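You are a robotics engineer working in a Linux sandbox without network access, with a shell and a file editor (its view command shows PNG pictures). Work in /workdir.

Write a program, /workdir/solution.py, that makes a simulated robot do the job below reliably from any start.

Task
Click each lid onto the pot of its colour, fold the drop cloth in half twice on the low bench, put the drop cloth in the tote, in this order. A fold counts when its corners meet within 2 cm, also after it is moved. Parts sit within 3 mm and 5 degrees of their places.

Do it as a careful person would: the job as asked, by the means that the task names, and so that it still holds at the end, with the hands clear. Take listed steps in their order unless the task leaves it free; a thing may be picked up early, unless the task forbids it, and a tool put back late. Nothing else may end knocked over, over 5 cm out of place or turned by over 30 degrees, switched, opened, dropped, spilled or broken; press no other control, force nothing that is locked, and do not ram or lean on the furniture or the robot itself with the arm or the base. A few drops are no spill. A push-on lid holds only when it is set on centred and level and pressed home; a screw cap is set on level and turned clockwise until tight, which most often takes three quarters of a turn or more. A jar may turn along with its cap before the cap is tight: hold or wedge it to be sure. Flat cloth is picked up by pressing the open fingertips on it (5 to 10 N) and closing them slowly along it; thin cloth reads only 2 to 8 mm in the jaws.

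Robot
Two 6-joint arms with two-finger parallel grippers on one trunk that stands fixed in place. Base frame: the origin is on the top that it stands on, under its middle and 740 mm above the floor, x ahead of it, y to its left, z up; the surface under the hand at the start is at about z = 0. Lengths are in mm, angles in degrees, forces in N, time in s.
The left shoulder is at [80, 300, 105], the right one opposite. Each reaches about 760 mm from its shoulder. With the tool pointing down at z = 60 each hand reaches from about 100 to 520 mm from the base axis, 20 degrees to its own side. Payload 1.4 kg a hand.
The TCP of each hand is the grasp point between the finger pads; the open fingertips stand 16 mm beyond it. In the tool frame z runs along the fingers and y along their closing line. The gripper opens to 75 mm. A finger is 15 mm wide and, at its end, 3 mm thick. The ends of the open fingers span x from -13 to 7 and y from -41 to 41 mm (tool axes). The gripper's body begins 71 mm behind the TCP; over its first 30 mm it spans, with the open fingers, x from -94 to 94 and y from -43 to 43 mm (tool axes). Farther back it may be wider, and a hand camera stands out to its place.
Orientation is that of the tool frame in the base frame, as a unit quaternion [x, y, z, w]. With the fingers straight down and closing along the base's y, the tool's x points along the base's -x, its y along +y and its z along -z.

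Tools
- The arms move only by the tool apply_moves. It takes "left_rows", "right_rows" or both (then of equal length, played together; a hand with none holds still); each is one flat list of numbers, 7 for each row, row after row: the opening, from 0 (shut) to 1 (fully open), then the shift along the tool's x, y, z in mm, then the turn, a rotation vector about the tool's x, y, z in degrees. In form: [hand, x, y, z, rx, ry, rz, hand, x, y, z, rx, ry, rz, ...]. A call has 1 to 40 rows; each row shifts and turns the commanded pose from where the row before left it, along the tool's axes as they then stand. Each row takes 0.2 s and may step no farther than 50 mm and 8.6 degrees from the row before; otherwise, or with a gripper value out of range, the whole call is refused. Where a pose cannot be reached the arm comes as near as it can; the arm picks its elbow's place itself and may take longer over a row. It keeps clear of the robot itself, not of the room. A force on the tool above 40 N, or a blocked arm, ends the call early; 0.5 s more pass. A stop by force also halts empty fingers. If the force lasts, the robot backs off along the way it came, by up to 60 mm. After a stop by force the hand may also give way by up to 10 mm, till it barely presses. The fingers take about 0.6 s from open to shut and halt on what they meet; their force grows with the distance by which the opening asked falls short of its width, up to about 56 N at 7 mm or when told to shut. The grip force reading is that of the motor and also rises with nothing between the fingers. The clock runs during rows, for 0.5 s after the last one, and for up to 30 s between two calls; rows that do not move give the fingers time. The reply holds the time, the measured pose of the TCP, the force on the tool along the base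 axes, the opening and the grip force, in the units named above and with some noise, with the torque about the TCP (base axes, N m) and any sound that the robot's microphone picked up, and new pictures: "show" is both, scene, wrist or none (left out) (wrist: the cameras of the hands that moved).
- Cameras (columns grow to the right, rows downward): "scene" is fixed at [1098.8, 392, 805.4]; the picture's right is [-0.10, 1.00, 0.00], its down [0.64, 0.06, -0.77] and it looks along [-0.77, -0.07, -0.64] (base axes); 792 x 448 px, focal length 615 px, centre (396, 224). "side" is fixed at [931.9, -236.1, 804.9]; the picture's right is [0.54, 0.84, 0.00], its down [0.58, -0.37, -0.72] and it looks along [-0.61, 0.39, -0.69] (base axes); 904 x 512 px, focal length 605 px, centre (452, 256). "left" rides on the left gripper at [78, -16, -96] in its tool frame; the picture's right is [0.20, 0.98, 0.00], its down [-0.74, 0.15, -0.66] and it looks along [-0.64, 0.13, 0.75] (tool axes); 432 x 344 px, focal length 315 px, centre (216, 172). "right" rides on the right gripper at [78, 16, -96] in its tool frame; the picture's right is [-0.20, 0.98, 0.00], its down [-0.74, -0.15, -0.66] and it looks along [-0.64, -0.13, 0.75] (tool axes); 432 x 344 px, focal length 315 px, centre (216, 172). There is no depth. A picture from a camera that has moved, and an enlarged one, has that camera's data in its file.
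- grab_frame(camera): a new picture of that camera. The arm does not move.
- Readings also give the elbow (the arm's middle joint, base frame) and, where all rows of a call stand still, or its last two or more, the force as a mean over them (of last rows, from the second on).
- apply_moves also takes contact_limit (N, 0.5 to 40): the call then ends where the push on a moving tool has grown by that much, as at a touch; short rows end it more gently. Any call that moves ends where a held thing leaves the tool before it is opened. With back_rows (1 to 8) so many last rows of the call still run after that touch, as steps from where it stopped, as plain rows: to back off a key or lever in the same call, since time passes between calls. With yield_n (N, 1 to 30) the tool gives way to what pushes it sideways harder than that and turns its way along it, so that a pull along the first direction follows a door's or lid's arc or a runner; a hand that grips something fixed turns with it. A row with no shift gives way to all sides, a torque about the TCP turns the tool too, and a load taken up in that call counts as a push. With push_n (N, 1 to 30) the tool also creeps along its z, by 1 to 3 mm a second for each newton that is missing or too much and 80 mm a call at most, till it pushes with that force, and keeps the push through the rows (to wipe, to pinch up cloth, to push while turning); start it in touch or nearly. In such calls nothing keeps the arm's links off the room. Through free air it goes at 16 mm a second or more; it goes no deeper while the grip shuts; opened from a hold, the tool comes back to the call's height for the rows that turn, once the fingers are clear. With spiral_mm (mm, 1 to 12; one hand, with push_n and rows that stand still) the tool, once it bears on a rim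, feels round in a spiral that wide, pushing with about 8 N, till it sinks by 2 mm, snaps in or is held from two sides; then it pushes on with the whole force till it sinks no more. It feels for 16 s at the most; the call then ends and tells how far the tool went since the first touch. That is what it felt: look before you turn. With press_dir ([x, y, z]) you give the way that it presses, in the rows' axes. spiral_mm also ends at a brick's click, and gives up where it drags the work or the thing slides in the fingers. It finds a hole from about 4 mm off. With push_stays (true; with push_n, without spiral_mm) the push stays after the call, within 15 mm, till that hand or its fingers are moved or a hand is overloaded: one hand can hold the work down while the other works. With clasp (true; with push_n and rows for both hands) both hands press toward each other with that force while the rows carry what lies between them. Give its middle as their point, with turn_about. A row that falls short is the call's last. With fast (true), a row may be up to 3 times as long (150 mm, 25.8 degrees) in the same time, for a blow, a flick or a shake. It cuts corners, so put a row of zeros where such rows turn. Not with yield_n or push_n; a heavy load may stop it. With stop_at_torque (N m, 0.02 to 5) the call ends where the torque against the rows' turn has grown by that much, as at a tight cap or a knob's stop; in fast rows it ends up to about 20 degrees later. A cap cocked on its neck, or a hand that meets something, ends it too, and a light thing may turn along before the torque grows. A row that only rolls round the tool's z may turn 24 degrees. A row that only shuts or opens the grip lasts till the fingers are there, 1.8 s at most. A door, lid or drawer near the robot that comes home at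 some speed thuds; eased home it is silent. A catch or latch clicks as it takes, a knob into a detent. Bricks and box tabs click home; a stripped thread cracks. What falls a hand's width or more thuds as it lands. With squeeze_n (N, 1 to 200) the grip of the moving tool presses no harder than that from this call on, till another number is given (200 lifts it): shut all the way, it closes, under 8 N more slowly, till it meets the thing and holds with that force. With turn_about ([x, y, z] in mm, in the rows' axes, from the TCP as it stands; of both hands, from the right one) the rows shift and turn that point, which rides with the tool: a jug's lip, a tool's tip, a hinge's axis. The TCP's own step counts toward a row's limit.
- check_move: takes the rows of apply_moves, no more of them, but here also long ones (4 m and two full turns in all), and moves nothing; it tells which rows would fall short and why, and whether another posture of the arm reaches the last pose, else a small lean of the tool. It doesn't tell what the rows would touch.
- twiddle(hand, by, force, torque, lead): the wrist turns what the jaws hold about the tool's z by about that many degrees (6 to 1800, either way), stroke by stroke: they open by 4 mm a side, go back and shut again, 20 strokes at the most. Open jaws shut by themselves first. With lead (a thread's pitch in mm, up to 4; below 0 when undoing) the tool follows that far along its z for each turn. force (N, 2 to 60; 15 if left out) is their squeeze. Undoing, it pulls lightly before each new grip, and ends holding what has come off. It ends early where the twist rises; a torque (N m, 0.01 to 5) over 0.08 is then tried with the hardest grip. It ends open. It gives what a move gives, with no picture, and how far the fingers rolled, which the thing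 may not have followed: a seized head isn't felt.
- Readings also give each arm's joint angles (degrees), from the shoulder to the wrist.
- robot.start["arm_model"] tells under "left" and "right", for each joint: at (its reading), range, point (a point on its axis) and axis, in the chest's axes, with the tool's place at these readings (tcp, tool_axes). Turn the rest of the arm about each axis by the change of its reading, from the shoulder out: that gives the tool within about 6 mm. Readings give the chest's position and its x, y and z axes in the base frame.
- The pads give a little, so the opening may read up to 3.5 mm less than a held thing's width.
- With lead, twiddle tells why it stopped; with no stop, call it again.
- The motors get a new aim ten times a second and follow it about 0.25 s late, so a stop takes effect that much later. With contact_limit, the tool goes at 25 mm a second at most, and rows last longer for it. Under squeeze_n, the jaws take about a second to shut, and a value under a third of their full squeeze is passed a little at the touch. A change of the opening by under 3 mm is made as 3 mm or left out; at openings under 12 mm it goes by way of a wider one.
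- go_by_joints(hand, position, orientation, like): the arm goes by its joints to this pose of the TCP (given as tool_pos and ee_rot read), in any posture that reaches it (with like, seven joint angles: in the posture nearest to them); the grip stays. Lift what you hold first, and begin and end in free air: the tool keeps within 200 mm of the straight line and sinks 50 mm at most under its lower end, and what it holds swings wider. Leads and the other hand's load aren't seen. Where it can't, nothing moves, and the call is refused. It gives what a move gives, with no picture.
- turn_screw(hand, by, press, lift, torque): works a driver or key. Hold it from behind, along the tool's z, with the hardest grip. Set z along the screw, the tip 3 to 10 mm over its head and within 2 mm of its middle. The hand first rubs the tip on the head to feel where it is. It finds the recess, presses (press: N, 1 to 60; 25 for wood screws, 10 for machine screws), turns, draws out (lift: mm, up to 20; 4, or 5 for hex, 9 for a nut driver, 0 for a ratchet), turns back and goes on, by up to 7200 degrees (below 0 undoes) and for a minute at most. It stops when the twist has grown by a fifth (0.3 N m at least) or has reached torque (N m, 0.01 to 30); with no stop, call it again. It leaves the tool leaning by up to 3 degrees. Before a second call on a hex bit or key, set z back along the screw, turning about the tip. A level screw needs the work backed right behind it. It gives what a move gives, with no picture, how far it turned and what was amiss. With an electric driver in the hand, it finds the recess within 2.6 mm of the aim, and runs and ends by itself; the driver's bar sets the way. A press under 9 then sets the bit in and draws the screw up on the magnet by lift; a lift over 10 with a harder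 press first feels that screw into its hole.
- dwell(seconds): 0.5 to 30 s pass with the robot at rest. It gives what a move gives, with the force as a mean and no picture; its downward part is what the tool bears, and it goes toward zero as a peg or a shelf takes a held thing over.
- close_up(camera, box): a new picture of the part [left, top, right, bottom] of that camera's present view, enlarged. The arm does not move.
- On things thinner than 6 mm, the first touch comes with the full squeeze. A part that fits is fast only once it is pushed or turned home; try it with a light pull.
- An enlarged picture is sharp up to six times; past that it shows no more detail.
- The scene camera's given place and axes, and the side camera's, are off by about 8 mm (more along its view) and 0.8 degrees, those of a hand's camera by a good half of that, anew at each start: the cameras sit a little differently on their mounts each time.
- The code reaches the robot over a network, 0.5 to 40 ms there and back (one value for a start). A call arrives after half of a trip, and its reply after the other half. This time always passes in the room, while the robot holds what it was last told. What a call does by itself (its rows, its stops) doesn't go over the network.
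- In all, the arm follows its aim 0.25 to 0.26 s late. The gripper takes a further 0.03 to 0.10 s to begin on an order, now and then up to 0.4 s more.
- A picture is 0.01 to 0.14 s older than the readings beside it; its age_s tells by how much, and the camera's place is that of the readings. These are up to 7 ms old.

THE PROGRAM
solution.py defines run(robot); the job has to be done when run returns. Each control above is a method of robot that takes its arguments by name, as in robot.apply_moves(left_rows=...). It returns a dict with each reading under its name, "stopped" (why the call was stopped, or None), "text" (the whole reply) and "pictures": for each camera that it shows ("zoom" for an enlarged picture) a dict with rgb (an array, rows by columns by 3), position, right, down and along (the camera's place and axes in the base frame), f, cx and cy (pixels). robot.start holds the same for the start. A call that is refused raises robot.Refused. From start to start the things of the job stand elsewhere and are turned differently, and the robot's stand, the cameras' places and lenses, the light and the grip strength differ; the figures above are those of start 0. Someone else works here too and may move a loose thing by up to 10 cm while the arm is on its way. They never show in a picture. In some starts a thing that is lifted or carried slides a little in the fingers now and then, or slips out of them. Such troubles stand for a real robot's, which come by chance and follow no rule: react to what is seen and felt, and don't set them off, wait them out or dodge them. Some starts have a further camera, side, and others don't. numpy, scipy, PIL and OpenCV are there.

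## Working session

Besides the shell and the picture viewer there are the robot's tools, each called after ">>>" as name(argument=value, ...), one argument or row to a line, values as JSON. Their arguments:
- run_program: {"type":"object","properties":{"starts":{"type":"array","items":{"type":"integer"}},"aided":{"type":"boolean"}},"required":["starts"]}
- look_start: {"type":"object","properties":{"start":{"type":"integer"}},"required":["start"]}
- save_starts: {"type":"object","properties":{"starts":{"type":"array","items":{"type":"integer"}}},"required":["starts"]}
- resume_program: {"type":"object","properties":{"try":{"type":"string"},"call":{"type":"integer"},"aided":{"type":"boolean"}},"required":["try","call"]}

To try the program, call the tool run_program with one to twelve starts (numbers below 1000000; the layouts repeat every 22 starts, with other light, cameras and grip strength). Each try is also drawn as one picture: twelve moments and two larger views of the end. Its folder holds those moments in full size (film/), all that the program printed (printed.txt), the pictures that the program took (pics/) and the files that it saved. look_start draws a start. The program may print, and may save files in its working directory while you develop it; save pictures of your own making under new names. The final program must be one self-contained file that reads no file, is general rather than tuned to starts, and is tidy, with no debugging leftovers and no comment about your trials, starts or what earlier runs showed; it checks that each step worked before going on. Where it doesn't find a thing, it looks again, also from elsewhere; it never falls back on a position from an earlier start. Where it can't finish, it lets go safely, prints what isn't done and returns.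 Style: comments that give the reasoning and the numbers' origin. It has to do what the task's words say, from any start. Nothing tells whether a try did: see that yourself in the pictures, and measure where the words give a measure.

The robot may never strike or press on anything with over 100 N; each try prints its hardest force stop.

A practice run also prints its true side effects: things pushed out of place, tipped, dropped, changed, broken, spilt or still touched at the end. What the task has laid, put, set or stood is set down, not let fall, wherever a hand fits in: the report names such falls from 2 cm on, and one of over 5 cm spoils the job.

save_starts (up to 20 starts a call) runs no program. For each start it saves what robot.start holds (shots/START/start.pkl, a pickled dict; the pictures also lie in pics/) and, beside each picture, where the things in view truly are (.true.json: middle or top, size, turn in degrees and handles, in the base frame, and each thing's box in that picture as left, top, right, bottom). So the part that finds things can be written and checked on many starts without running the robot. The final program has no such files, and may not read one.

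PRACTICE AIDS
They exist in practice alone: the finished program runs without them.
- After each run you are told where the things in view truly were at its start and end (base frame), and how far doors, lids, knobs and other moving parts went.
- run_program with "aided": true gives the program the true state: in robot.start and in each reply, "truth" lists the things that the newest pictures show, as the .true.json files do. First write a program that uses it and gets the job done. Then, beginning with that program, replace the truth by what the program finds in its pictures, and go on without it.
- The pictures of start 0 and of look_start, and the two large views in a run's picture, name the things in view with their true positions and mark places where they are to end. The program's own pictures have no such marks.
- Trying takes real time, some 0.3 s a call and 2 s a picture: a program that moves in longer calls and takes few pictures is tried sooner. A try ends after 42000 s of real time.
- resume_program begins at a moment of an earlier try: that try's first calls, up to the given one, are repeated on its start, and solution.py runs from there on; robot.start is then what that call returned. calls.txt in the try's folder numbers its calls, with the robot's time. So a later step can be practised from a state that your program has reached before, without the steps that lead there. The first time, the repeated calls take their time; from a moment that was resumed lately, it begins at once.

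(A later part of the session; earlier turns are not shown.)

```bash
cd /workdir; cat src/i_fold.py | cut -c1-200 | head -420
```

```text
# ----------------------------------------------------------------------------
# Folding: the cloth hangs by one edge, its lower half is dragged onto the bench,
# and the hands come back over it to the lower edge.
# ----------------------------------------------------------------------------

HALF_LONG = LENGTH / 2 - 4  # the bend takes up a little
# A hanging edge digs in and rolls under, unless it is dragged for about 100 mm while it barely
# bears on the bench. The hands' way for that: ahead of where the edge comes to lie, and up from
# where it just touches.
DRAG_WAY = ((-85, 8), (115, -52))
# For the second fold the hands lift the far side and so drag the near one toward them, to about
# this far from where the far side lay. There the far hand reaches it.
DRAGGED = 190.0
# The hands' stops, as ahead, in from the side's ends, up and the share of their turn: from where
# the far side lay, and then from the near one. The arc keeps the cloth taut, or it would crease
# short of its middle. The side itself stays slack, or its hem would stay flopped over.
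SIDE_WAY = ((35, 30, 45, 0), (0, 30, 110, 0.1), (-30, 30, 190, 0.25))
ARC_OVER = ((-155, 30, 150, 0.45), (-105, 30, 125, 0.65))
ARC_DOWN = ((-80, 30, 98, 0.85), (-58, 28, 64, 1), (-42, 22, 40, 1))
ARC_END = ((-26, 22, 22, 1),)
# The corners have to meet within 20 mm. For the top one the stack's height takes some of that.
SPREAD_ALLOWED, GAP_ALLOWED = 19.5, 17.0
PATIENCE = 1700.0  # s on the robot's clock, after which the cloth gets no new attempt


def outline_fits(charts, frames, pairs):
    """For each frame, how many of these pairs of places show cloth and wood, in this order."""
    # 1 is cloth, -1 wood, 0 unseen.
    evidence = np.clip(sum(2 * chart.cloth - chart.seen for chart in charts), -1, 1)
    return sum(np.maximum(np.minimum(charts[0].at(evidence, frames(*inner)),
                                     -charts[0].at(evidence, frames(*outer))), 0)
               for inner, outer in pairs)


def fit_edge(charts, frame, width):
    """The frame near this one whose open edge and sides part cloth from wood best, or None."""
    ahead, across, skew = grid(np.arange(-100, 171, 5), np.arange(-70, 71, 5), np.arange(-32, 33, 2) * DEG)
    frames = Frames(frame(ahead, width / 2 + across), frame.yaw + skew, frame.side)
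    frames.origin = frames(0, -width / 2)
    if not charts:
        return None
    pairs = [((7, at), (-7, at)) for at in np.linspace(10, width - 10, 20)]
    pairs += [((at, side + way), (at, side - way)) for at in np.linspace(10, 100, 7)
              for side, way in ((0, 7), (width, -7))]
    fits = outline_fits(charts, frames, pairs)
    fits -= np.abs(across) / 60  # with no side in view, the cloth is where it was meant to be
    near = fits > fits.max() - 1
    note('fit', fits.max(), near.sum(), frames.origin[near].mean(0), frames.origin[near].std(0), frames.yaw[near].mean() / DEG)
    if fits.max() < 8:
        return None
    return Frames(frames.origin[near].mean(0), frames.yaw[near].mean(), frame.side)


class Folder(Spreader):
    # A frame's origin is the far hand's corner of an edge; the rest of the cloth lies ahead.

    def inward(self, arm, frame):
        """The bisector of the edge's corner on this arm's side."""
        return frame.yaw + (1 if arm is self.far else -1) * frame.side * np.pi / 4

    def corner_of(self, arm, frame, width):
        return Corner(frame(0, width * (arm is self.near)), self.inward(arm, frame))

    def frame_of(self, corners):
        """The frame whose edge runs between these two corners, and that edge's length."""
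        far, near, side = corners[self.far].place, corners[self.near].place, self.near.side
        return Frames(at_height(far, 0), heading(near - far) - side * np.pi / 2, side), norm(near - far)

    def side_of(self, frame):
        """The frame of the far side of the cloth that is folded once."""
        return Frames(frame(HALF_LONG), frame.yaw + frame.side * np.pi / 2, frame.side)

    def fence(self, arm, frame, span):
        """The way from this hand to the other one on an edge."""
        return frame(0, span if arm is self.far else -span) - frame(0)

    def strain_at_corner(self, arm, frames, width, pinch, **options):
        corner = self.corner_of(arm, frames, width)
        return self.strain_at_bench(arm, pinch.place(corner), corner.inward + pinch.yaw, spread=15,
                                    opening=pinch.opening, alone=True, **options)[0]

    def strain_at_edge(self, frames):
        return sum(self.strain_at_corner(arm, frames, WIDTH, nip(1, frames.side), both_ways=True,
                                         fence=self.fence(arm, frames, SHORT)) for arm in self.arms)

    def strain_at_end(self, frames):
        """At the end of the second fold the far arm is stretched and its wrist wound up, and the
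        near arm is cramped."""
        side = self.side_of(frames)
        far, near = ((side(DRAGGED - 17, across) - arm.base)[..., :2]
                     for arm, across in ((self.far, 17), (self.near, HALF_LONG - 17)))
        roll = np.abs(wrap(heading(far) - frames.yaw + frames.side * np.pi / 4)) / DEG
        return (shortfall(-norm(far), -600, -750) / 8 + shortfall(norm(near), 260, 195) / 8
                + shortfall(-roll, -100, -150) / 4)

    def strain_of_both_folds(self, frames):
        side = self.side_of(frames)
        return self.strain_at_edge(frames) + self.strain_at_end(frames) + sum(
            self.strain_at_corner(arm, side, HALF_LONG, nip(2, -side.side)) for arm in self.arms)

    def plan_fold(self):
        """The frame in which the cloth's lower edge is to lie."""
        def lying(f):
            # No finger comes to the fold's near end, so that may lie right at the bench's edge.
            rooms = [np.min([self.room(f(ahead, share * WIDTH), 45 * share) for share in np.linspace(0, 1, 4)], 0)
                     for ahead in (DRAG_WAY[0][0], -10, LENGTH / 4, LENGTH / 2)]
            return self.strain_at_end(f) + shortfall(rooms[0], 30, -5) / 5 + sum(
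                shortfall(room, 50, 12) / 5 + shortfall(room, 25, 12) for room in rooms[1:])

        def holding(f):
            # If it must be, a hand begins its drag a little late.
            return sum(self.strain_aloft(arm, f(0.54 * LONG, across, 0.45 * LONG))
                       + np.minimum(*(self.strain_aloft(arm, f(DRAG_WAY[0][0] + late, across, LONG - 20)) + late / 2
                                      for late in (0, 30)))
                       for arm, across in ((self.far, 22), (self.near, WIDTH - 22)))

        def folding(f):
            return sum(self.strain_of_both_folds(Frames(f(ahead), f.yaw, f.side))
                       for ahead in (-10, 15)) / 2 - self.strain_at_end(f)

        return cheapest(self.frames(np.arange(-45, 46, 5), 10), lying, holding, folding)

    def carry_edge(self, frame, width, span, stops, sags=(0, 0), **options):
        """Takes the held edge through these places (ahead, up); each hand lower by its sag."""
        ways = {arm: [frame(ahead, (width + side * span) / 2, up - sag) for ahead, up in stops]
                for arm, side, sag in zip((self.far, self.near), (-1, 1), sags)}
        self.carry(ways, **options)

    def look_back(self, arm, frame, width):
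        """The hand turns about its fingertips till its camera sees the lower edge."""
        yaw, lean, swing = grid(np.arange(60, 151, 10), np.arange(-30, 46, 10), np.arange(-45, 46, 10))
        inward = np.sign(self.inward(arm, frame) - frame.yaw)
        tools = tool_axes(frame.yaw + inward * yaw * DEG, lean * DEG, swing * DEG)
        q, mount = arm.for_tip(arm.tip, tools), self.mounts[arm]
        edge = frame(*grid(np.array([-40, 20, 80]), np.linspace(-30, width + 30, 9)))
        seen = (edge - arm.tip) @ tools @ mount.tool.T + mount.tcp + mount.tool @ TIP
        # The shut fingers hide a wedge below their tips.
        across, down = np.moveaxis(mount.pixel(seen) - mount.pixel(mount.tcp + mount.tool @ TIP), -1, 0)
        share = (mount.shows(seen, 8) & (np.abs(across) > 0.6 * down + 15)).mean(1)
        cost = (30 * (1 - share) + yaw / 30 + np.hypot(lean, swing) / 20
                + shortfall(arm.room_in_joints(q) / DEG, 12, 5)
                + shortfall(self.gap_between(arm, q), 40, 20) / 4)
        best = cost.argmin()
        note('look back', arm.name, cost[best], share[best], yaw[best], lean[best], swing[best])
        if np.isfinite(cost[best]) and share[best] > 0.15:
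            _, axes = pose_line(arm.pose, (arm.pose[0], tools[best]))
            path = arm.for_tip(arm.tip, axes)
            self.follow({arm: path if arm.room_in_joints(path).min() > 0 else joint_line(arm.q, q[best])})
            return self.hand_shot(arm)
        return None

    def lay_lower_half(self, frame, width, span, hang, sags, wishes):
        """Gives the frame in which the lower edge has come to lie, if it shows."""
        (back, high), (ahead, low) = DRAG_WAY
        self.carry_edge(frame, width, span, [(back, hang + 30)], sags, wishes=wishes, speed=180,
                        rest=2, ease=GENTLY)
        see(self, 'hang')
        for stops in ([(back + 3, hang + high), (ahead, hang + low), (0.55 * hang, 0.5 * hang)],
                      [(0.38 * hang, 0.28 * hang)]):
            self.carry_edge(frame, width, span, stops, sags, speed=130)
            shots = [self.look_back(arm, frame, width) for arm in (self.far, self.near)]
            laid = fit_edge([self.chart(shot, frame(50, width / 2), width / 2 + 130, 2.5)
                             for shot in shots if shot], frame, width)
            if laid:
                break
        see(self, 'half')
        return laid

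    def chart_below(self, arm, corner, half, jutting):
        """The view of a corner from a hand that holds cloth inward of it, jutting out of the jaws."""
        chart = self.chart(self.hand_shot(arm), corner.place, half, 0.9)
        chart.hide(arm.tip - jutting * along(corner.inward), along(corner.inward))
        return chart

    def leaves_layer(self, arm, corner):
        """Raises a pinch, inward so that it draws at nothing, and tells whether cloth still lies there."""
        inward = along(corner.inward)
        self.carry({arm: [arm.tip + 30 * UP + 45 * inward]}, speed=80)
        chart = self.chart_below(arm, corner, 70, 28)
        offsets = chart.places - corner.place
        wedge = offsets @ inward > np.abs(offsets @ np.cross(UP, inward)) - 8
        note('behind', chart.cloth[wedge].sum() * chart.step ** 2, 'of', chart.seen[wedge].sum())
        see(self, 'raised', arm, corner, False)
        return chart.cloth[wedge].sum() * chart.step ** 2 > 100

    def approach_stack(self, arm, corner, pinch, **options):
        """Brings the open fingers over a corner that lies about there. Gives it as seen, and
        their attitude."""
        for _ in range(4):
            tool, chart = self.approach(arm, corner, pinch, **options)
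            seen = chart.stack(corner, 40)
            if seen and norm(seen.place - corner.place) < 25:
                chart.anchor(seen, corner.top)
                return seen, tool
            if not seen:
                self.set_jaws({arm: JAW})
                shot = self.look_at(arm, corner.place, corner.inward, self.drapes(50))
                seen = shot and self.chart(shot, corner.place, 170).stack(corner, 105)
            corner = seen or corner
        raise Trouble("a corner of the cloth is not in sight")

    def take_stack(self, arm, corner, pinch, leave=None, **options):
        """Pinches a stack's corner, and checks that a layer is left there or none, if told which.
        Gives the corner as seen."""
        ease = 0.0
        for tilt, deeper in pinch.tries:
            variant = pinch.altered(tilt - ease, deeper)
            corner, tool = self.approach_stack(arm, corner, variant, **options)
            if not self.close_on(arm, corner, variant, tool):
                ease += 2.5 * (leave is False)  # the inner fingertip may have floated
                continue
            tip = arm.tip
            # Two layers never read less than 1.8 mm, but a single one may read more.
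            if leave is None or leave == (arm.opening < 1.75 or self.leaves_layer(arm, corner)):
                return corner
            self.carry({arm: [at_height(tip, 18), at_height(tip, 7)]}, speed=50, rest=1)
            self.let_go([arm], 45)
            self.pat({arm: corner})
            ease += 4.5 if leave else -0.5
        raise Trouble("a corner of the cloth is not to be had")

    def find_lower_corners(self, frame, width, span):
        """The hands creep back toward the lower edge till their cameras have its corners from
        close by. The held edge stays slack; taut, its hem would flop over and dig in."""
        found = {}
        for ahead, up in ((75, 50), (50, 35), (35, 25)):
            self.carry_edge(frame, width, span - 16, [(ahead, up)], speed=80)
            shifts = []
            for arm in self.arms:
                expected = self.corner_of(arm, frame, width)
                corner = self.chart_below(arm, expected, 115, 8).stack(expected, 45 if found else 70)
                note('lower', arm.name, expected.place, corner)
                if corner:
                    shifts.append(corner.place - expected.place)
                if corner and corner.hemmed:
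                    found[arm] = corner
            if shifts:
                frame = Frames(frame.origin + np.mean(shifts, 0), frame.yaw, frame.side)
        return found

    def span_of(self, width):
        """The hands' distance when they hold an edge of this width."""
        return width - sum(arm.hold.inset[0] for arm in self.arms)

    def double_over(self, frame, width, strain, both_ways=False):
        """Brings the held edge over the lower one. Gives that one's corners, if they lie flat
        and where the strain of what follows is low."""
        arms, span, hang = (self.far, self.near), self.span_of(width), LONG - 11
        wishes = {arm: self.plan_touch(arm, frame(25, (width + side * span) / 2),
                                       self.inward(arm, frame) + arm.hold.yaw, alone=True, both_ways=both_ways,
                                       fence=self.fence(arm, frame, span))
                  for arm, side in zip(arms, (-1, 1))}
        aimed, missed, least = frame, [], strain(frame)[0]
        sags = np.zeros(2)  # how much lower each hand must go
        for attempt in range(7):
            if self.near.tip[2] < 300:
                self.carry_edge(aimed, width, span - 15, [(60, 120), (130, 0.75 * hang), (20, hang + 30)],
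                                wishes=wishes, speed=180)
            laid = self.lay_lower_half(aimed, width, span, hang, sags, wishes) or frame
            if max(norm(laid(0, at) - frame(0, at)) for at in (0, width)) < 50 + 10 * attempt:
                # Held cloth hangs straight down, so the hands must stay lower than they are
                # ahead, or the bend rolls too far.
                stops = [(0.5 * hang, 0.45 * hang), (0.3 * hang, 0.26 * hang)]
                self.carry_edge(laid, width, span - 16, stops[int(laid.measure(self.near.tip)[0] < 0.4 * hang):],
                                speed=130)
                lower = self.find_lower_corners(laid, width, span)
                missed += [arm for arm in arms if arm not in lower]
                if max(map(missed.count, arms)) > 1:
                    break
                if len(lower) == 2:
                    laid = self.frame_of(lower)[0]
                    note('strain', strain(laid)[0], 'planned', least)
                    if strain(laid)[0] < least + 10 * (1 + attempt):
                        return lower
            # A side that hangs short touches late, and so lands too far ahead.
            ahead, across = np.transpose([frame.measure(laid(0, at)) - [0, at] for at in (0, width)])
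            note('laid', ahead, across, 'sags', sags)
            # It lands 2 mm farther back for each mm of sag, and a tilt swings it sideways.
            change = np.clip(sags + 0.45 * ahead, -45, 85) - sags
            sags = sags + change
            aimed = Frames(aimed(0, -across.mean() - 1.5 * (change[0] - change[1])), frame.yaw, frame.side)
        # Either that hold is twisted after all, or the corner below it has a lasting crease.
        max(arms, key=missed.count).hold.fit = False
        return None

    def change_ends(self, lower):
        """The hands put their worn holds down and nip the lower corners. Gives their distance."""
        frame, width = self.frame_of(lower)
        self.carry_edge(frame, width, self.span_of(width), [(130, 80), (145, 30)], speed=130)
        self.let_go(self.arms, 45)
        see(self, 'put')
        self.pat(lower)
        taken = {arm: self.take_stack(arm, lower[arm], nip(1, frame.side), spread=15, both_ways=True,
                                      fence=self.fence(arm, frame, width - 20))
                 for arm in (self.far, self.near)}
        for arm in self.arms:
            arm.hold.neat = arm.hold.fit = True
        see(self, 'nipped')
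        return self.frame_of(taken)[1]

    def lower_onto(self, lower, layers, shift=0.0, drawn=True):
        """Brings the held corners down on these, or so far beside them. If the held cloth may have
        drawn the lower one along, its corners are sought anew. Gives them."""
        def tips(up):
            return {arm: c.place + shift + turn(2, c.inward) @ arm.hold.inset + (up + layers) * UP + self.floor
                    for arm, c in lower.items()}

        self.carry({arm: [tip] for arm, tip in tips(16).items()}, speed=50, rest=1)
        note('before', [lower[arm].place for arm in lower])
        if drawn:
            lower = {arm: self.chart_below(arm, corner, 80, 8).stack(corner, 14) or corner
                     for arm, corner in lower.items()}
        self.carry({arm: [tip] for arm, tip in tips(7).items()}, speed=50, rest=1)
        for arm, tip in tips(5).items():
            self.settle(arm, tip, 2, 3)
            note('placed', arm.name, arm.tip - tip, 'yaw off', wrap(yaw_of(arm.pose[1]) - lower[arm].inward - arm.hold.yaw) / DEG, 'inset', arm.hold.inset, 'lower', lower[arm])
            see(self, 'placed', arm, lower[arm])
        return lower

    def pat(self, corners):
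        """A pinch leaves its corner curled up. The hands stroke it outward and down."""
        def move(speed, *stops):
            self.carry({arm: [c.place + self.floor + inset * along(c.inward) + up * UP for inset, up in stops]
                        for arm, c in corners.items()}, speed=speed, rest=1)

        self.set_jaws({arm: 14 for arm in corners}, 2)
        move(90, (46, 40), (44, 19))
        move(40, (20, 10), (14, 3))
        for arm in corners:
            self.bear(arm, -6 * UP)
            note('pat', arm.name, (arm.tip - corners[arm].place) @ turn(2, corners[arm].inward), self.reply[arm.name + '_force'])
            self.bear(arm, 0 * UP, 2)
        move(90, (12, 20), (20, 45))
        self.set_jaws({arm: 45 for arm in corners})

    # -- checking the corners ---------------------------------------------------

    def measure_stack(self, arm, corner, layers):
        """A stack's corner as seen from above, with its top layer's if that shows."""
        self.set_jaws({arm: JAW})
        for distance, reach in ((220, 45), (340, 110), (220, 45)):
            shot = self.look_at(arm, corner.place + 20 * along(corner.inward), corner.inward,
                                self.drapes(35), distance)
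            seen = shot and self.chart(shot, corner.place, reach + 80).stack(corner, reach)
            corner = seen or corner
            if seen and distance < 300:
                shot = self.enlarge(shot, box_corners(corner.place + 35 * along(corner.inward), [70, 70, 5]))
                chart = self.chart(shot, corner.place, 110, 0.5, layers * LAYER - 1)
                corner = chart.stack(corner, 15) or corner
                corner.top, corner.tips = chart.top_corner(corner), chart.tips(corner)
                corner.under, corner.height = corner.under[:0], 2 + 1.3 * layers
                see(self, 'measured %s' % (None if corner.top is None else corner.top @ turn(2, corner.inward)), arm, corner, False)
                return corner
        return Corner(corner.place, corner.inward)

    def look_over(self, arm, lower, layers):
        """Measures a corner that has just been laid on the lower one. The hand still stands about as
        it did when it saw that one, so its camera tells where the covered corners lie."""
        chart = self.chart(self.hand_shot(arm), lower.place, 100, 0.6, 2 + 1.3 * layers)
        seen = chart.stack(lower, 40) or Corner(lower.place, lower.inward)
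        see(self, 'over %s' % ((seen.place - lower.place) @ turn(2, lower.inward)), arm, lower, False)
        stack = self.measure_stack(arm, seen, layers)
        chart.anchor(seen, stack.top)
        stack.under = lower.place + lower.known - seen.place
        note('gap', arm.name, stack.gap, 'spread', stack.spread, 'known', ((stack.known - (0 if stack.top is None else stack.top)) @ turn(2, stack.inward))[:, :2].round().astype(int).tolist())
        return stack

    def lay_again(self, stacks):
        """Takes the top layer off by its corners, far enough for the fold to roll either way,
        and brings it back. Gives the lower corners."""
        frame, width = self.frame_of(stacks)
        for arm in (self.far, self.near):
            self.take_stack(arm, stacks[arm], skim(frame.side, stacks[arm]), leave=True, spread=15,
                            both_ways=True, fence=self.fence(arm, frame, width - 20))
        span = self.span_of(width)
        self.carry_edge(frame, width, span - 16, [(70, 45), (260, 185), (235, 210), (140, 120)], speed=130)
        lower = self.find_lower_corners(frame, width, span)
        if len(lower) < 2:
            raise Trouble("the cloth's lower edge does not lie flat")
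        return lower

    def begin_anew(self, why):
        """Gives up an attempt that has gone badly, if there is time for some more."""
        if self.reply["clock"] < 0.7 * PATIENCE:
            raise Trouble(why)

    def fold_once(self):
        """Gives the two pairs of open corners."""
        if self.stowed:
            self.take_out()
        frame = self.plan_fold()
        for _ in range(3):
            self.take_short_edge()
            save(self, 'short')
            lower = self.double_over(frame, WIDTH, self.strain_at_edge, both_ways=True)
            if lower:
                width = self.change_ends(lower)
                save(self, 'nipped', width=width, frame=frame)
                lower = self.double_over(frame, width, self.strain_of_both_folds)
            if lower:
                break
        else:
            raise Trouble("the cloth's lower edge does not lie flat")
        return self.match_corners(lower)

    def match_corners(self, lower):
        """A corner unfolds a little differently each time it is let go, so the top layer is laid
        again till both corners meet closely; that leaves room for the errors still to come."""
        for allowed in (11.5, 12, 13, 14, 16):
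            lower = self.lower_onto(lower, 2)
            self.let_go(self.arms, 45)
            self.pat(lower)
            stacks = {arm: self.look_over(arm, lower[arm], 2) for arm in self.arms}
            see(self, 'patted')
            if max(stack.gap for stack in stacks.values()) < allowed:
                break
            if allowed < 16:
                lower = self.lay_again(stacks)
```

```bash
cd /workdir; sed -n 420,601p src/i_fold.py | cut -c1-200; cat src/j_stow.py src/z_run.py | cut -c1-200
```

```text
                lower = self.lay_again(stacks)
        else:
            self.begin_anew("the cloth's corners do not meet")
        self.among(self.drapes(50), lambda: self.park(stacks[self.far].place[None], [self.far]))
        save(self, 'once', lower=stacks)
        return stacks

    # -- the second fold ------------------------------------------------------

    def upright(self, arm, tip, yaw, last, beside=None, fence=None):
        """The posture for the fingertips at this place and about this yaw that tilts the hand
        least, and keeps off the other arm's posture or behind a fence."""
        off, tilt, way = grid(np.arange(-45, 46, 15), np.arange(0, 61, 6), np.arange(0, 360, 20))
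        tools = (from_rotvec(np.cross(along(way * DEG), UP) * tilt[:, None] * DEG)
                 @ tool_axes(yaw + off * DEG))
        # Out of reach, the hand stays short of the place.
        for short in (0, 15, 30, 45, 60):
            q = arm.for_tip(tip - short * unit(at_height(tip - arm.base, 0)), tools)
            cost = (np.abs(off) / 5 + tilt / 8 + shortfall(arm.room_in_joints(q) / DEG, 14, 5) / 2
                    + np.nan_to_num(norm(q - last)) / (30 * DEG))
            if fence is not None:
                cost += shortfall(norm(fence) - self.bulge(arm, tools, fence, 10), 90, 40) / 8
            good = np.isfinite(cost)
            q, cost = q[good], cost[good]
            if good.any():
                cost += shortfall(self.clearance(arm, q, 30, touch=30), 20, 5) / 3
                if beside is not None:
                    cost += shortfall(self.gap_between(arm, q, beside), 35, 5) / 3
            if np.isfinite(cost).any():
                return q[cost.argmin()]
        raise Trouble(f"the {arm.name} hand finds no room over the cloth")

    def turn_over(self, side, stops, speed=100):
        """Takes the held side through its stops: the far and the near hand's places, and how much
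        of the turn is done. A nip stays untwisted if its hand makes a quarter turn on the way."""
        far, near = self.far, self.near
        postures = {arm: [arm.q] for arm in (far, near)}
        for far_tip, near_tip, turned in stops:
            yaws = {arm: self.inward(arm, side) + 2 * turned * (side.yaw - self.inward(arm, side))
                    - side.side * np.pi / 2 for arm in postures}
            postures[far].append(self.upright(far, far_tip, yaws[far], postures[far][-1],
                                              fence=near_tip - far_tip))
            postures[near].append(self.upright(near, near_tip, yaws[near], postures[near][-1],
                                               beside=postures[far][-1]))
        paths = {arm: through(postures[arm], 10) for arm in postures}
        note('turn', stops[-1], 'gap', self.gap_between(far, paths[far], paths[near]).min(), [np.arccos(-a.forward(paths[a][9::10])[1][:, 2, 2]) / DEG for a in paths])
        if not self.follow(paths, speed, rest=1):
            raise Trouble(f"the cloth was not carried through: {self.stop}")

    def turn_side(self, side, stops):
        """The same for stops that are given from the side's frame."""
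        self.turn_over(side, [(side(ahead, inset, up), side(ahead, HALF_LONG - inset, up), turned)
                              for ahead, inset, up, turned in stops])

    def take_side(self, side, stack):
        """Nips the far side's two corners: the open ones first, since the other pinch draws at
        the cloth and could part them. Gives the side's frame as seen."""
        far, near, pinch = self.far, self.near, nip(2, -side.side)
        corners = {arm: self.corner_of(arm, side, HALF_LONG) for arm in self.arms}
        between = nip(2, -side.side, stack.pair.mean(0) - 2 * along(stack.inward))
        seen = self.take_stack(near, corners[near], between, leave=False, spread=15)
        # A nip's inner fingertip draws the whole cloth along.
        corners[far].place += seen.place - corners[near].place - 15 * along(seen.inward)
        corners[near], place = seen, pinch.place(corners[far])
        tool = self.plan_touch(far, place, corners[far].inward + pinch.yaw, spread=25,
                               opening=pinch.opening, alone=True)
        aside = self.upright(near, between.place(seen) + 14 * UP, yaw_of(near.pose[1]), near.q,
                             beside=far.for_tip(place + 20 * UP, tool))
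        self.follow({near: joint_line(near.q, aside)}, 80)
        corners[far] = self.take_stack(far, corners[far], pinch, spread=25)
        side, width = self.frame_of(corners)
        return Frames(side(0, (width - HALF_LONG) / 2), side.yaw, side.side)

    def find_stacks(self, side):
        """The hands creep down their arc while their cameras find the lower side's corners."""
        edge, found = Frames(side(DRAGGED), side.yaw + np.pi, -side.side), {}
        for stop in ARC_DOWN:
            self.turn_side(Frames(edge.origin, side.yaw, side.side), [stop])
            for arm in self.arms:
                expected = self.corner_of(arm, edge, HALF_LONG)
                seen = self.chart(self.hand_shot(arm), expected.place, 110, 1.0).stack(expected, 45)
                if seen:
                    found[arm] = seen
            if found:
                edge.origin = edge.origin + np.mean([
                    corner.place - self.corner_of(arm, edge, HALF_LONG).place for arm, corner in found.items()], 0)
            see(self, 'creep')
        return {arm: found.get(arm) or self.corner_of(arm, edge, HALF_LONG) for arm in self.arms}

    def fold_again(self, stacks):
        """Gives the corners of the side where the two halves meet."""
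        side = self.take_side(self.side_of(self.frame_of(stacks)[0]), stacks[self.far])
        see(self, 'side')
        self.turn_side(side, SIDE_WAY)
        see(self, 'dragged')
        self.turn_side(Frames(side(DRAGGED), side.yaw, side.side), ARC_OVER)
        lower = self.find_stacks(side)
        lower[self.near].under = stacks[self.near].pair
        stack = self.end_fold(lower)
        see(self, 'laid')
        save(self, 'twice', lower={**lower, self.near: stack})
        lower[self.near] = self.match_stack(self.near, stack)[0]
        return lower

    def end_fold(self, lower):
        """Lays the held side on this one. Gives the stack of the open corners."""
        far, near = self.far, self.near
        # The open corners matter most, so the hands go by them.
        edge, width = self.frame_of(lower)
        edge.origin = edge(0, width - HALF_LONG)
        self.turn_side(edge, ARC_END)
        # The far hand lets go first, so that the side is never taut between the two.
        far.wish = far.pose[1]
        self.carry({far: [edge(-20, 20, 14)]}, speed=50, rest=1)
        self.lift_off([far])
        self.carry({far: [at_height(far.tip, 110)]})
        self.among(self.drapes(50), lambda: self.park(lower[far].place[None], [far]))
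        self.follow({near: joint_line(near.q, self.upright(near, near.tip, yaw_of(near.pose[1]), near.q))}, 80)
        near.wish = near.pose[1]
        # The nip has turned over. The hand goes by its inner layer, of which it has drawn in more;
        # the outer one is laid anew afterwards.
        near.hold.inset *= [1.3, -1, 1]
        corner = self.chart_below(near, lower[near], 80, 8).stack(lower[near], 20) or lower[near]
        corner = self.lower_onto({near: corner}, 5, corner.under.mean(0))[near]
        self.lift_off([near])
        see(self, 'let', near, corner)
        self.pat({near: corner})
        return self.look_over(near, corner, 4)

    def look_under(self, arm, stack):
        """Folds the held top of a stack back. Gives the corner of the rest, if there is one."""
        inward, apex = along(stack.inward), stack.place + self.floor
        self.carry({arm: [arm.tip + 20 * inward + 30 * UP, apex + 90 * inward + 55 * UP]}, speed=80, rest=1)
        shot = self.enlarge(self.hand_shot(arm), box_corners(apex + 25 * inward, [60, 60, 5]))
        chart = self.chart(shot, apex, 110, 0.5, LAYER)
        chart.hide(arm.tip - 8 * inward, inward)
        rest = chart.stack(stack, 30)
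        if rest:
            rest.top, rest.tips = chart.top_corner(rest), chart.tips(rest)
            # The covered corners cannot lie outside the outline.
            covered = (stack.place + stack.under[:2] - rest.place) @ rest.edges.T
            rest.under = (covered - covered.min(0, initial=0)) @ rest.edges
            note('rest spread', rest.spread, 'known', (rest.known @ turn(2, rest.inward))[:, :2].round().astype(int).tolist())
        see(self, 'under %s' % (None if not rest or rest.top is None else rest.top @ turn(2, rest.inward)), arm, rest or stack, False)
        return rest

    def match_stack(self, arm, stack, spread=np.inf):
        """Lifts the top of the four open corners, checks the spread of the rest, and lays the top
        on their middle, till they all meet. Gives the stack, and whether they do."""
        doubts = 0
        for allowed in np.linspace(GAP_ALLOWED - 3 + 2 * self.stowed, GAP_ALLOWED, 6):
            if spread < SPREAD_ALLOWED and stack.gap < allowed or doubts > 1:
                break
            try:
                seen = self.take_stack(arm, stack, skim(self.near.side, stack, 0), spread=15, both_ways=True)
            except Trouble:
                spread = spread if doubts else min(spread, stack.spread)
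                break
            rest = self.look_under(arm, seen)
            spread = rest.spread if rest else np.inf
            # Only the top layer can be had by itself, so a loose rest gets just a second look.
            doubts += spread >= SPREAD_ALLOWED
            rest = rest or seen
            shift = (rest.known.min(0) + rest.known.max(0)) / 2
            self.lower_onto({arm: rest}, 4, shift, drawn=False)
            self.let_go([arm], 45)
            self.pat({arm: Corner(rest.place + shift, rest.inward)})
            stack = self.look_over(arm, rest, 4)
            see(self, 'squared')
        meet = spread < SPREAD_ALLOWED and stack.gap < GAP_ALLOWED
        if not meet:
            self.begin_anew("the cloth's corners do not meet")
        return stack, meet

    def lift_off(self, arms):
        """Opens the jaws just enough for the cloth to drop out, and draws the hands straight up."""
        self.set_jaws({arm: 20 for arm in arms}, 2)
        for arm in arms:
            arm.hold = None
            arm.wish = arm.pose[1]
        self.carry({arm: [arm.tip + 45 * UP] for arm in arms}, speed=80)
        self.set_jaws({arm: 45 for arm in arms})


# ----------------------------------------------------------------------------
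# Stowing: only one arm reaches into the tote. Hung from one hand the layers would fan out,
# so the hand drags the cloth over the rim, where friction keeps them together. It leads the
# cloth by the corner where both folds meet: the rim would part the layers of an open edge.
# ----------------------------------------------------------------------------

# A packet is the frame of the folded cloth's middle. Its leading corner lies at -QUARTER.
QUARTER = np.array([WIDTH / 4, HALF_LONG / 2])
TRAIL = heading(QUARTER)  # dragged, the cloth trails this far off the packet's way ahead
HITCH = 175.0  # and it turns like a trailer of this length
SWING = 72 * DEG  # pulled more sideways than this, it would fold over
# The fingertips' way from the tote's middle: toward its far wall, along it, and up. It enters at
# one end and swings the cloth round toward the other, till its long side lies along the tote's.
# A lower hand would draw the tote along.
WAY_IN = np.array([(-150, -95, 105), (-60, -95, 115), (25, -85, 110)])
WAY_ROUND = np.array([(75, -48, 90), (96, 40, 70), (88, 116, 30)])


def trail(tip, tail, stops):
    """Where the cloth's tail is at each of the hand's next stops."""
    tails = []
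    for stop in stops:
        for tip in np.linspace(tip, stop, 10):
            tail = tip + HITCH * unit(at_height(tail - tip, 0))
        tails.append(tail)
    return np.array(tails)


class Stower(Folder):
    def packet_of(self, lower):
        frame, width = self.frame_of(lower)
        return Frames(frame(-QUARTER[0], width / 2), frame.yaw, frame.side)

    @staticmethod
    def packet_corner(packet, side):
        """The leading corner (-1) or the open ones (1)."""
        return Corner(packet(*side * QUARTER), packet.yaw + packet.side * np.pi / 4 + np.pi * (side > 0))

    def tote_frame(self, side):
        """The tote's middle, with the way ahead to its far long wall."""
        ahead = self.tote.axes[:, 1] * np.sign(self.tote.axes[:, 1] @ (self.tote.place - self.middle))
        return Frames(at_height(self.tote.place, 0), heading(ahead), side)

    # -- lining the cloth up with the tote --------------------------------------

    def find_packet(self, expected):
        """The folded cloth as the fixed cameras show it, about there."""
        self.among(self.drapes(50), lambda: self.park(square_round(expected.origin, 120, 60, 0)))
        charts = [self.chart(shot, expected.origin, 270, 2.5, 2 * LAYER)
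                  for shot in self.fixed_shots(box_corners(expected.origin, [250, 250, 5]))]
        ahead, across, turned = grid(*[np.arange(-100, 101, 5)] * 2, np.arange(-69, 70, 3) * DEG)
        packets = Frames(expected(ahead, across), expected.yaw + turned, expected.side)
        pairs = [(QUARTER * (out + at * out[::-1]) - 9 * out, QUARTER * (out + at * out[::-1]) + 9 * out)
                 for out in RING[::12, :2] for at in np.linspace(-0.8, 0.8, 7)]
        fits = outline_fits(charts, packets, pairs)
        best = fits > fits.max() - 1
        note('packet', fits.max(), best.sum(), packets.origin[best].mean(0), packets.yaw[best].mean() / DEG, 'expected', expected.origin, expected.yaw / DEG)
        if fits.max() < 9:
            return expected
        return Frames(packets.origin[best].mean(0), packets.yaw[best].mean(), expected.side)

    def line_up(self, packet):
        """Slides and turns the cloth till its leading corner points to the tote and is easy to take."""
        x, y, share = grid(*[np.arange(-200, 201, 25)] * 2, np.array([0, 0.5, 0.75, 1]))
        shifts = np.c_[x, y, 0 * x]
        middles, entry = packet.origin + shifts, self.tote_frame(packet.side)(*WAY_IN[1])
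        off = wrap(heading(entry - middles) - heading(packet(*-QUARTER) - packet.origin))
        corners = self.packet_corner(Frames(middles, packet.yaw + share * off, packet.side), -1)
        moved, reach = shifts.any(1) | (share > 0), norm((middles - self.near.base)[:, :2])
        cost = (self.strain_at_bench(self.stower, hitch(1).place(corners), corners.inward + np.pi / 2,
                                     15, True, 41, alone=True)[0] / 2
                + shortfall(self.room(middles, 30), norm(QUARTER) + 25, 0) / 4
                + np.abs((1 - share) * off) / (12 * DEG) + norm(shifts) / 40
                + moved * (3 + shortfall(reach, 270, 0) / 10 + shortfall(-reach, -430, -2000) / 10))
        note('room', cost[~moved], cost.min(), shifts[cost.argmin()], share[cost.argmin()], off[cost.argmin()] / DEG)
        self.set_jaws({self.near: JAW})
        for k in np.argsort(cost)[:60]:
            if not moved[k]:
                break
            if self.slide(self.near, packet.origin + 2 * LAYER * UP, shifts[k], 8, cloth=self.drapes(35),
                          twist=share[k] * off[k]):
                see(self, 'shoved')
                return self.find_packet(Frames(middles[k], packet.yaw + share[k] * off[k], packet.side))
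        return packet

    def way_to_tote(self, tip, tail, tote):
        """The hand's stops, round the cloth till that trails behind it, and on over the rim."""
        stops = [at_height(tip, 15)]
        for goal in WAY_IN:
            while tote.measure(stops[-1])[0] < goal[0] - 25 and len(stops) < 30:
                pull = heading(stops[-1] - tail)
                swing = np.clip(wrap(heading(tote(*goal) - stops[-1]) - pull), -SWING, SWING)
                tip = stops[-1] + 50 * along(pull + swing)
                tail = tip + HITCH * unit(at_height(tail - tip, 0))
                stops.append(at_height(tip, np.clip(150 - self.from_tote(tip), 28, goal[2])))
        return np.array(stops)

    def leading_side(self, corner, tote):
        """The side from which to nip this corner, so that the way winds the wrist up less."""
        tail = corner.place + HITCH * along(corner.inward)
        stops = self.way_to_tote(corner.place, tail, tote)
        rolls = heading(trail(corner.place, tail, stops) - stops) - heading(stops - self.stower.base)
        return min((-1, 1), key=lambda side: np.abs(wrap(rolls + side * np.pi / 2)).max())

    # -- over the rim -----------------------------------------------------------

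    def drag(self, arm, stops, tail):
        """Leads the cloth through these stops. The hand turns along with the cloth, whose tail
        is at first in this place. Gives where it is then."""
        postures = [arm.q]
        for stop, tail in zip(stops, trail(arm.tip, tail, stops)):
            postures.append(self.upright(arm, stop, heading(tail - stop) + arm.hold.yaw, postures[-1]))
        note('clear', self.clearance(arm, through(postures, 12), touch=30).min())
        if not self.follow({arm: through(postures, 12)}, 90, rest=1):
            raise Trouble(f"the cloth was not carried through: {self.stop}")
        see(self, 'stow')
        return tail

    def cloth_on_rim(self):
        """How long a part of the tote's rim shows its colour to no fixed camera."""
        tote, middle = self.tote, Tote.HALF - Tote.WALL / 2
        turning = np.array([(1, 1), (-1, 1), (-1, -1), (1, -1), (1, 1)]) * middle
        rim = tote.place + np.c_[through(turning, 25), np.full(100, Tote.HEIGHT)] @ tote.axes.T
        seen, blue = np.zeros((2, 100), bool)
        for shot in self.fixed_shots(box_corners(tote.place + 30 * UP, [220, 200, 30])):
            keep(self, shot, 'rim')
            near = rim[:, None] + np.vstack([4 * RING[::12], 9 * RING[::12], -8 * UP])
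            seen |= shot.sees(rim)
            blue |= shot.sees(rim) & (shot.sample(shot.scores["blue"], near).max(1) > 0.4)
        note('rim', seen.sum(), np.flatnonzero(seen & ~blue))
        return (seen & ~blue).mean() * 4 * middle.sum()

    def stow(self, lower):
        """Puts the folded cloth in the tote, and sees that its corners still meet. Gives what is amiss."""
        self.look_for_tote()
        arm, packet = self.stower, self.line_up(self.find_packet(self.packet_of(lower)))
        corner, tote = self.packet_corner(packet, -1), self.tote_frame(packet.side)
        corner = self.take_stack(arm, corner, hitch(self.leading_side(corner, tote)), spread=20)
        see(self, 'scooped')
        tail = arm.tip + HITCH * along(corner.inward)
        stops = self.way_to_tote(arm.tip, tail, tote)
        note('way', np.array(stops).round().tolist())
        tail = self.drag(arm, stops, tail)
        self.find_tote(self.tote.place)
        tail = self.drag(arm, self.tote_frame(packet.side)(*WAY_ROUND.T), tail)
        # Raising the hand draws the cloth's tail in.
        for up in (130, 170):
            if self.cloth_on_rim() <= 25:
                break
            self.drag(arm, [at_height(arm.tip, up), arm.tip], tail)
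        yaw = heading(tail - arm.tip) - packet.side * TRAIL
        packet = Frames(at_height(arm.tip + 125 * unit(tail - arm.tip), 0), yaw, packet.side)
        self.lift_off([arm])
        self.stowed = True
        self.carry({arm: [at_height(arm.tip - 30 * unit(at_height(arm.tip - arm.base, 0)), 130)]})
        save(self, 'in', packet=packet)
        self.look_for_tote()
        see(self, 'stowed')
        stack = self.measure_stack(arm, self.packet_corner(packet, 1), 4)
        note('tote gap', stack.gap, 'spread', stack.spread)
        meet = self.match_stack(arm, stack, stack.spread)[1]
        self.look_for_tote()
        see(self, 'end')
        if self.cloth_on_rim() > 25:
            self.begin_anew("the cloth hangs over the tote's rim")
            return ["the cloth hangs over the tote's rim"]
        return [] if meet else ["the cloth's corners are not seen to meet"]


# ----------------------------------------------------------------------------
# The job
# ----------------------------------------------------------------------------

def put_cloth_away(worker):
    """Gives what could not be done. After a setback the cloth is taken up as it lies."""
    for attempt in itertools.count(1):
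        try:
            if not any(arm.hold for arm in worker.arms):
                worker.look_for_tote()
            return worker.stow(worker.fold_again(worker.fold_once()))
        except SETBACKS as trouble:
            note('TROUBLE', trouble, '' if isinstance(trouble, Trouble) else traceback.format_exc())
            see(worker, 'trouble')
            last = worker.reply["clock"] > PATIENCE or attempt > 60
            with suppress(*SETBACKS):
                worker.regroup(last)
            if last:
                return [f"the cloth is not folded and stowed: {trouble}"]


def do_job(worker):
    """Gives what could not be done."""
    for _ in range(3):
        with suppress(*SETBACKS):
            worker.survey()
            break
    else:
        return ["the whole job, since the cameras do not find the pots"]
    undone = worker.fit_lids()
    save(worker, 'lids')
    return undone + put_cloth_away(worker)


def run(robot):
    undone = do_job(Stower(robot))
    print("Not done: " + "; ".join(undone) if undone else "Done.")
```

```bash
cd /workdir; ls bak; for v in 088 089 097; do echo == $v; grep -n -A8 "^def nip" bak/src_$v/h_spread.py | cut -c1-170; grep -n "tries: tuple" bak/src_$v/h_spread.py; done; cat src/f_hands.py | sed -n '/def press_on/,/def let_go/p' | cut -c1-170
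```

```text
src_040
src_041
src_042
src_043b
src_045
src_050
src_060
src_061
src_070
src_079
src_082
src_083
src_085
src_088
src_089
src_097
src_100
src_101
src_103
src_103b
src_104
src_108
src_112
src_114
== 088
37:def nip(layers, side):
38-    """One fingertip stands on the cloth, 32 mm in and higher by its thickness; the other pushes
39-    the corner up to it. Such a corner drops flat again."""
40-    return Pinch(11.5, 41, 19, side * 90 * DEG, layers * 2 * DEG)
41-
42-
43-class Hold:
44-    """How a hand has pinched a corner, relative to the corner's bisector. A pinch cannot turn
45-    over, so only one of the corner's edges can run to the other hand without a twist. The hold
== 089
42:def nip(layers, side):
43-    """One fingertip stands on the cloth, 32 mm in and higher by its thickness; the other pushes
44-    the corner up to it. Such a corner drops flat again."""
45-    return Pinch(11.5, 41, 19, side * 90 * DEG, layers * 2 * DEG)
46-
47-
48-class Hold:
49-    """How a hand has pinched a corner, relative to the corner's bisector. A pinch cannot turn
50-    over, so only one of the corner's edges can run to the other hand without a twist. The hold
== 097
43:def nip(layers, side, shift=0.0):
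44-    """One fingertip stands on the cloth, 32 mm in and higher by its thickness; the other pushes
45-    the corner up to it. Such a corner drops flat again. On two layers the inner one has to
46-    stand still, or it would shift the top layer."""
47-    return Pinch(11.5, 41, 16 + 3 * layers, side * 90 * DEG, layers * 2 * DEG, shift, 28 * (layers - 1))
48-
49-
50-class Hold:
51-    """How a hand has pinched a corner, relative to the corner's bisector. A pinch cannot turn
    def press_on(self, arm, place, tool):
        """From just above: presses the fingertips on the cloth. False if one stands on a thing."""
        self.straight(arm, place + 7 * UP - tool @ TIP, tool, speed=50, rest=1)
        self.settle(arm, place + 6 * UP, 3, 3)
        self.dip(arm, arm.tip[2] - place[2])
        self.bear(arm, -PRESS * UP)
        arm.wish = tool
        note('pressed', arm.tip - place, self.reply[arm.name + '_force'], 'level', np.arcsin(arm.pose[1][2, 1]) / DEG)
        # The joints' friction adds up to 7 N to what the press reads.
        if self.reply[arm.name + "_force"][2] > PRESS + 11:
            self.bear(arm, 0 * UP, 2)
            return False
        return True

    def sweep_finger(self, arm, sweep):
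        """Narrows the jaws while the hand moves along, so that one fingertip stays where it is
        and the other goes about this way. The jaws follow only steps of over 3 mm."""
        place, tool = arm.pose
        line = at_height(tool[:, 1], 0) * np.sign(tool[:, 1] @ sweep)
        steps = norm(sweep) * np.r_[np.linspace(0, 1, int(norm(sweep) / 3.4) + 1)[1:], 1, 1]
        aims = self.aims_for(arm, arm.inverse(place + np.outer(steps, line) / 2, tool))
        self.send({arm: aims}, {arm: (arm.opening - steps) / JAW})

    def shut_on_cloth(self, arm, sweep):
        """Gives the width at which the jaws have halted."""
        if sweep.any():
            self.sweep_finger(arm, sweep)
        # Under squeeze_n the jaws shut slowly, and then keep squeezing as the cloth gives.
        # Rows that stand quite still would each wait for the fingers.
        stir = np.outer(np.arange(8) % 2, np.eye(6)[5]) * 0.3 * DEG
        if not self.send({arm: arm.aim + stir}, {arm: np.zeros(8)}, squeeze_n=50):
            self.bear(arm, -PRESS * UP)
        for _ in range(2):
            if arm.squeeze < 42 and arm.opening > 0.3:
                self.send({arm: arm.aim + stir[:4]}, squeeze_n=50)
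        self.bear(arm, 0 * UP, 2)
        note('shut', arm.tip, arm.opening, arm.squeeze)
        return arm.opening
```

```bash
cd /workdir; for v in 089 097 100 104 112; do echo == $v; sed -n '/def take_side/,/frame_of(corners)/p' bak/src_$v/i_fold.py | grep -v '^\s*#' | grep -n "nip\|between\|take_stack\|Pinch" | cut -c1-170; sed -n '/^def nip/,/^$/p' bak/src_$v/h_spread.py | grep -A1 return; done; ls exp | tr '\n' ' '; ls runs | awk -F_ '$1>=88' | tr '\n' ' '
```

```text
== 089
4:        far, near, pinch = self.far, self.near, nip(2, -side.side)
6:        corners[near] = self.take_stack(near, corners[near], pinch, layered=True, spread=15)
13:        corners[far] = self.take_stack(far, corners[far], pinch, spread=15)
    return Pinch(11.5, 41, 19, side * 90 * DEG, layers * 2 * DEG)

== 097
4:        far, near, pinch = self.far, self.near, nip(2, -side.side)
6:        between = nip(2, -side.side, 0 if top is None else 0.6 * top)
7:        corners[near] = self.take_stack(near, corners[near], between, layered=True, spread=15)
14:        corners[far] = self.take_stack(far, corners[far], pinch, spread=15)
    return Pinch(11.5, 41, 16 + 3 * layers, side * 90 * DEG, layers * 2 * DEG, shift, 28 * (layers - 1))

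== 100
4:        far, near, pinch = self.far, self.near, nip(2, -side.side)
6:        between = nip(2, -side.side, 0 if top is None else 0.6 * top)
7:        corners[near] = self.take_stack(near, corners[near], between, layered=True, spread=15)
14:        corners[far] = self.take_stack(far, corners[far], pinch, spread=15)
    return Pinch(11.5, 41, 16 + 3 * layers, side * 90 * DEG, layers * 2 * DEG, shift, 28 * (layers - 1))

== 104
4:        far, near, pinch = self.far, self.near, nip(2, -side.side)
6:        between = nip(2, -side.side, 0 if top is None else 0.6 * top)
7:        corners[near] = self.take_stack(near, corners[near], between, loose=True, spread=15)
14:        corners[far] = self.take_stack(far, corners[far], pinch, spread=15)
    return Pinch(11.5, 41, 16 + 3 * layers, layers, side * 90 * DEG, tilt * DEG, shift, sweep)

== 112
4:        far, near, pinch = self.far, self.near, nip(2, -side.side)
6:        between = nip(2, -side.side, stack.known.mean(0))
7:        seen = self.take_stack(near, corners[near], between, leave=False, spread=15)
12:        aside = self.upright(near, between.place(seen) + 14 * UP, yaw_of(near.pose[1]), near.q,
15:        corners[far] = self.take_stack(far, corners[far], pinch, spread=25)
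    return Pinch(10.7 + 0.8 * layers, 41, 16 + 3 * layers, layers, side * 90 * DEG,
                 2 * layers ** 0.8 * DEG, shift)
_x.py c0.py c1.py cross.py e1.py e2.py e3.py e4.py f1.py f2.py f3.py i1_full.py lab_crease.py lab_cross.py lab_drag.py lab_draw.py lab_flip.py lab_iron.py lab_nip.py lab_pinch.py lab_stow.py lab_sweep.py lab_turn.py lab_twist.py lab_two.py lab_way.py m_draw.py m_match.py m_skim.py m_twist.py n1.py n2.py sol020.py util.py 088_start19 089_start19 090_start19 091_start19 092_start19 093_start19 094_start19 095_start19 096_start19 097_start19 098_start19 099_start19 100_start19 101_start0 101_start1 101_start14 101_start15 101_start16 101_start17 101_start20 101_start21 101_start3 101_start6 101_start8 101_start9 102_start0 103_start0 103_start1 103_start14 103_start15 103_start16 103_start17 103_start20 103_start21 103_start3 103_start6 103_start8 103_start9 104_start0 104_start17 104_start20 104_start21 104_start24 104_start27 104_start29 104_start32 104_start34 104_start40 104_start8 104_start9 105_start19 106_start19 107_start19 108_start19 109_start19 110_start19 111_start19 112_start19 113_start19 114_start19 
```

```bash
cd /workdir; cat exp/lab_nip.py exp/lab_two.py exp/m_twist.py | cut -c1-170; cat dev/e.sh dev/n.sh
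```

```text
def setup(robot,run='085_start19',name='short'):
    m=load(robot,run,Stower,name);m.take(robot.start)
    m.cloth=[]
    for a in m.arms:
        a.wound=np.zeros(6);a.push=np.zeros(3)
        if a.hold: a.hold.time=0
    return m
def put(m):
    frame=m.plan_fold();frame.origin=frame(15)
    lower=m.double_over(frame,WIDTH,m.strain_at_edge,both_ways=True)
    f,width=m.frame_of(lower)
    m.carry_edge(f,width,m.span_of(width),[(130,80),(145,30)],speed=130)
    m.let_go(m.arms,45)
    return frame,lower
def mknip(side,inner,follow,tilt,outer=9):
    o=inner+outer;i=inner-o/2
    return Pinch(i,o,i+follow*o/2,side*90*DEG,tilt*DEG)
def trial(m,lower,ps):
    f,width=m.frame_of(lower)
    for arm in (m.far,m.near):
        note('TRIAL',arm.name,ps)
        lower[arm]=m.take_stack(arm,lower[arm],mknip(f.side,*ps),spread=15,both_ways=True,fence=m.fence(arm,f,width-20))
    start={a:at_height(a.tip,0) for a in m.arms}
    m.carry({a:[start[a]+110*UP+50*along(f.yaw)] for a in m.arms})
    m.carry({a:[start[a]+30*UP+10*along(f.yaw),start[a]+7*UP] for a in m.arms},speed=90,rest=1)
    for a in m.arms: see(m,'down',a,lower[a])
    m.lift_off(m.arms)
    for a in m.arms: see(m,'rel',a,lower[a])
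def square(m,arm,corner,top,low,layers=2,force=4,more=3,**options):
    m.hand_shot(arm);c=truth_corners(m);d=at_height(c[top]-c[low],0)
    off=np.clip(wrap(heading(d)-corner.inward),-45*DEG,45*DEG);w=along(corner.inward+off);n=d@w
    note('SQUARE',arm.name,'d',d@turn(2,corner.inward),'n',n)
    if n<5: return
    o=n+30;p=Pinch(o/2-2,o,0,90*DEG,np.arctan(1.5*layers/o))
    tool,chart=m.approach(arm,Corner(corner.place,corner.inward+off),p,spread=15,both_ways=True,**options)
    seen=chart.stack(corner,30) or corner;see(m,'before',arm,seen,False)
    tool=from_rotvec(np.cross(w,UP)*p.tilt)@tool
    m.press_on(arm,p.place(Corner(seen.place,heading(w))),tool,force);see(m,'pressed',arm,seen)
    y=at_height(tool[:,1],0);y*=np.sign(y@w)
    m.draw_finger(arm,-(n+more)*y);see(m,'drawn',arm,seen)
    m.bear(arm,0*UP,2);m.dip(arm,-40);see(m,'after',arm,seen)
def fold1(m):
    frame=m.plan_fold();frame.origin=frame(15)
    lower=m.double_over(frame,WIDTH,m.strain_at_edge,both_ways=True)
    width=m.change_ends(lower)
    lower=m.double_over(frame,width,m.strain_of_both_folds)
    m.lower_onto(lower,2);m.let_go(m.arms,45);see(m,'folded')
    for a in m.arms: see(m,'rel',a,lower[a])
    m.pat(lower);see(m,'patted')
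    return lower
PERM=[0,1,2,3]
def once19(robot):
    m=load(robot,'085_start19',Stower,'short');m.take(robot.start)
    for a in m.arms:
        a.wound=np.zeros(6);a.push=np.zeros(3);a.hold=None;a.grip=min(1,a.opening/JAW);m.reset_aim(a);a.wish=a.pose[1]
    return m,{m.near:Corner(V(378,391,1),-72*DEG),m.far:Corner(V(221.3,70.7,1),17*DEG)}
_see=see
def see(m,text,arm=None,corner=None,shoot=True):
    _see(m,text,arm,corner,shoot)
    t=[t for t in m.robot.truth if t['name']=='drop cloth']
    if t and not arm:
        c=truth_corners(m)[PERM];d=c[:,None]-c;o=np.array(t[0]['corners']);e=o[np.abs(norm(o-c[0])-250).argmin()]-c[0];R=turn(2,heading(e)+np.pi/2)
        note('  ## L2 L3 L4',((c[[3,2,1]]-c[0])@R).round().astype(int).tolist(),'MAX %.0f'%norm(d).max(),'top',t[0]['top_z'],'tip',((m.near.tip-c[0])@R).round(),'outline'
_ms=Folder.match_stack
def ms(s,arm,stack,spread=np.inf):
    return _ms(s,arm,stack)
Folder.match_stack=ms
def main2(robot):
    m=setup(robot);f=m.plan_fold();f.origin=f(15)
    lower=m.double_over(f,WIDTH,m.strain_of_both_folds)
    print(m.stow(m.fold_again(m.match_corners(lower))))
grep -E "# (placed|under|measured|let|shut|raised)|gap left|gap right|rest spread|tote gap|MAX|: (room|slid|slide|packet|rim|TROUBLE|WOULD)|!" /workdir/runs/$1/notes.txt | awk -F: -v a=${2:-0} -v b=${3:-99999} '$1>=a && $1<=b' | sed 's/\.  */ /g; s/  */ /g; s/, /,/g; s/ top [0-9.]* tip.*//' | cut -c1-170
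# n.sh RUNDIR from to : the notes that matter for the end stage
awk -F: -v a=${2:-0} -v b=${3:-99999} '$1>=a && $1<=b' /workdir/runs/$1/notes.txt | grep -v "carry\|: stack\|top fit\|turn (\|: ## \|: lower\|: pat\|: placed\|: pressed\|: shut\|: pinch\|: clear\|look back" | sed 's/ tip \[[^]]*\] outline/ outline/; s/ \+0\. *\]/]/g; s/, 0.0\]/]/g; s/  */ /g; s/, /,/g' | cut -c1-${4:-170}
```

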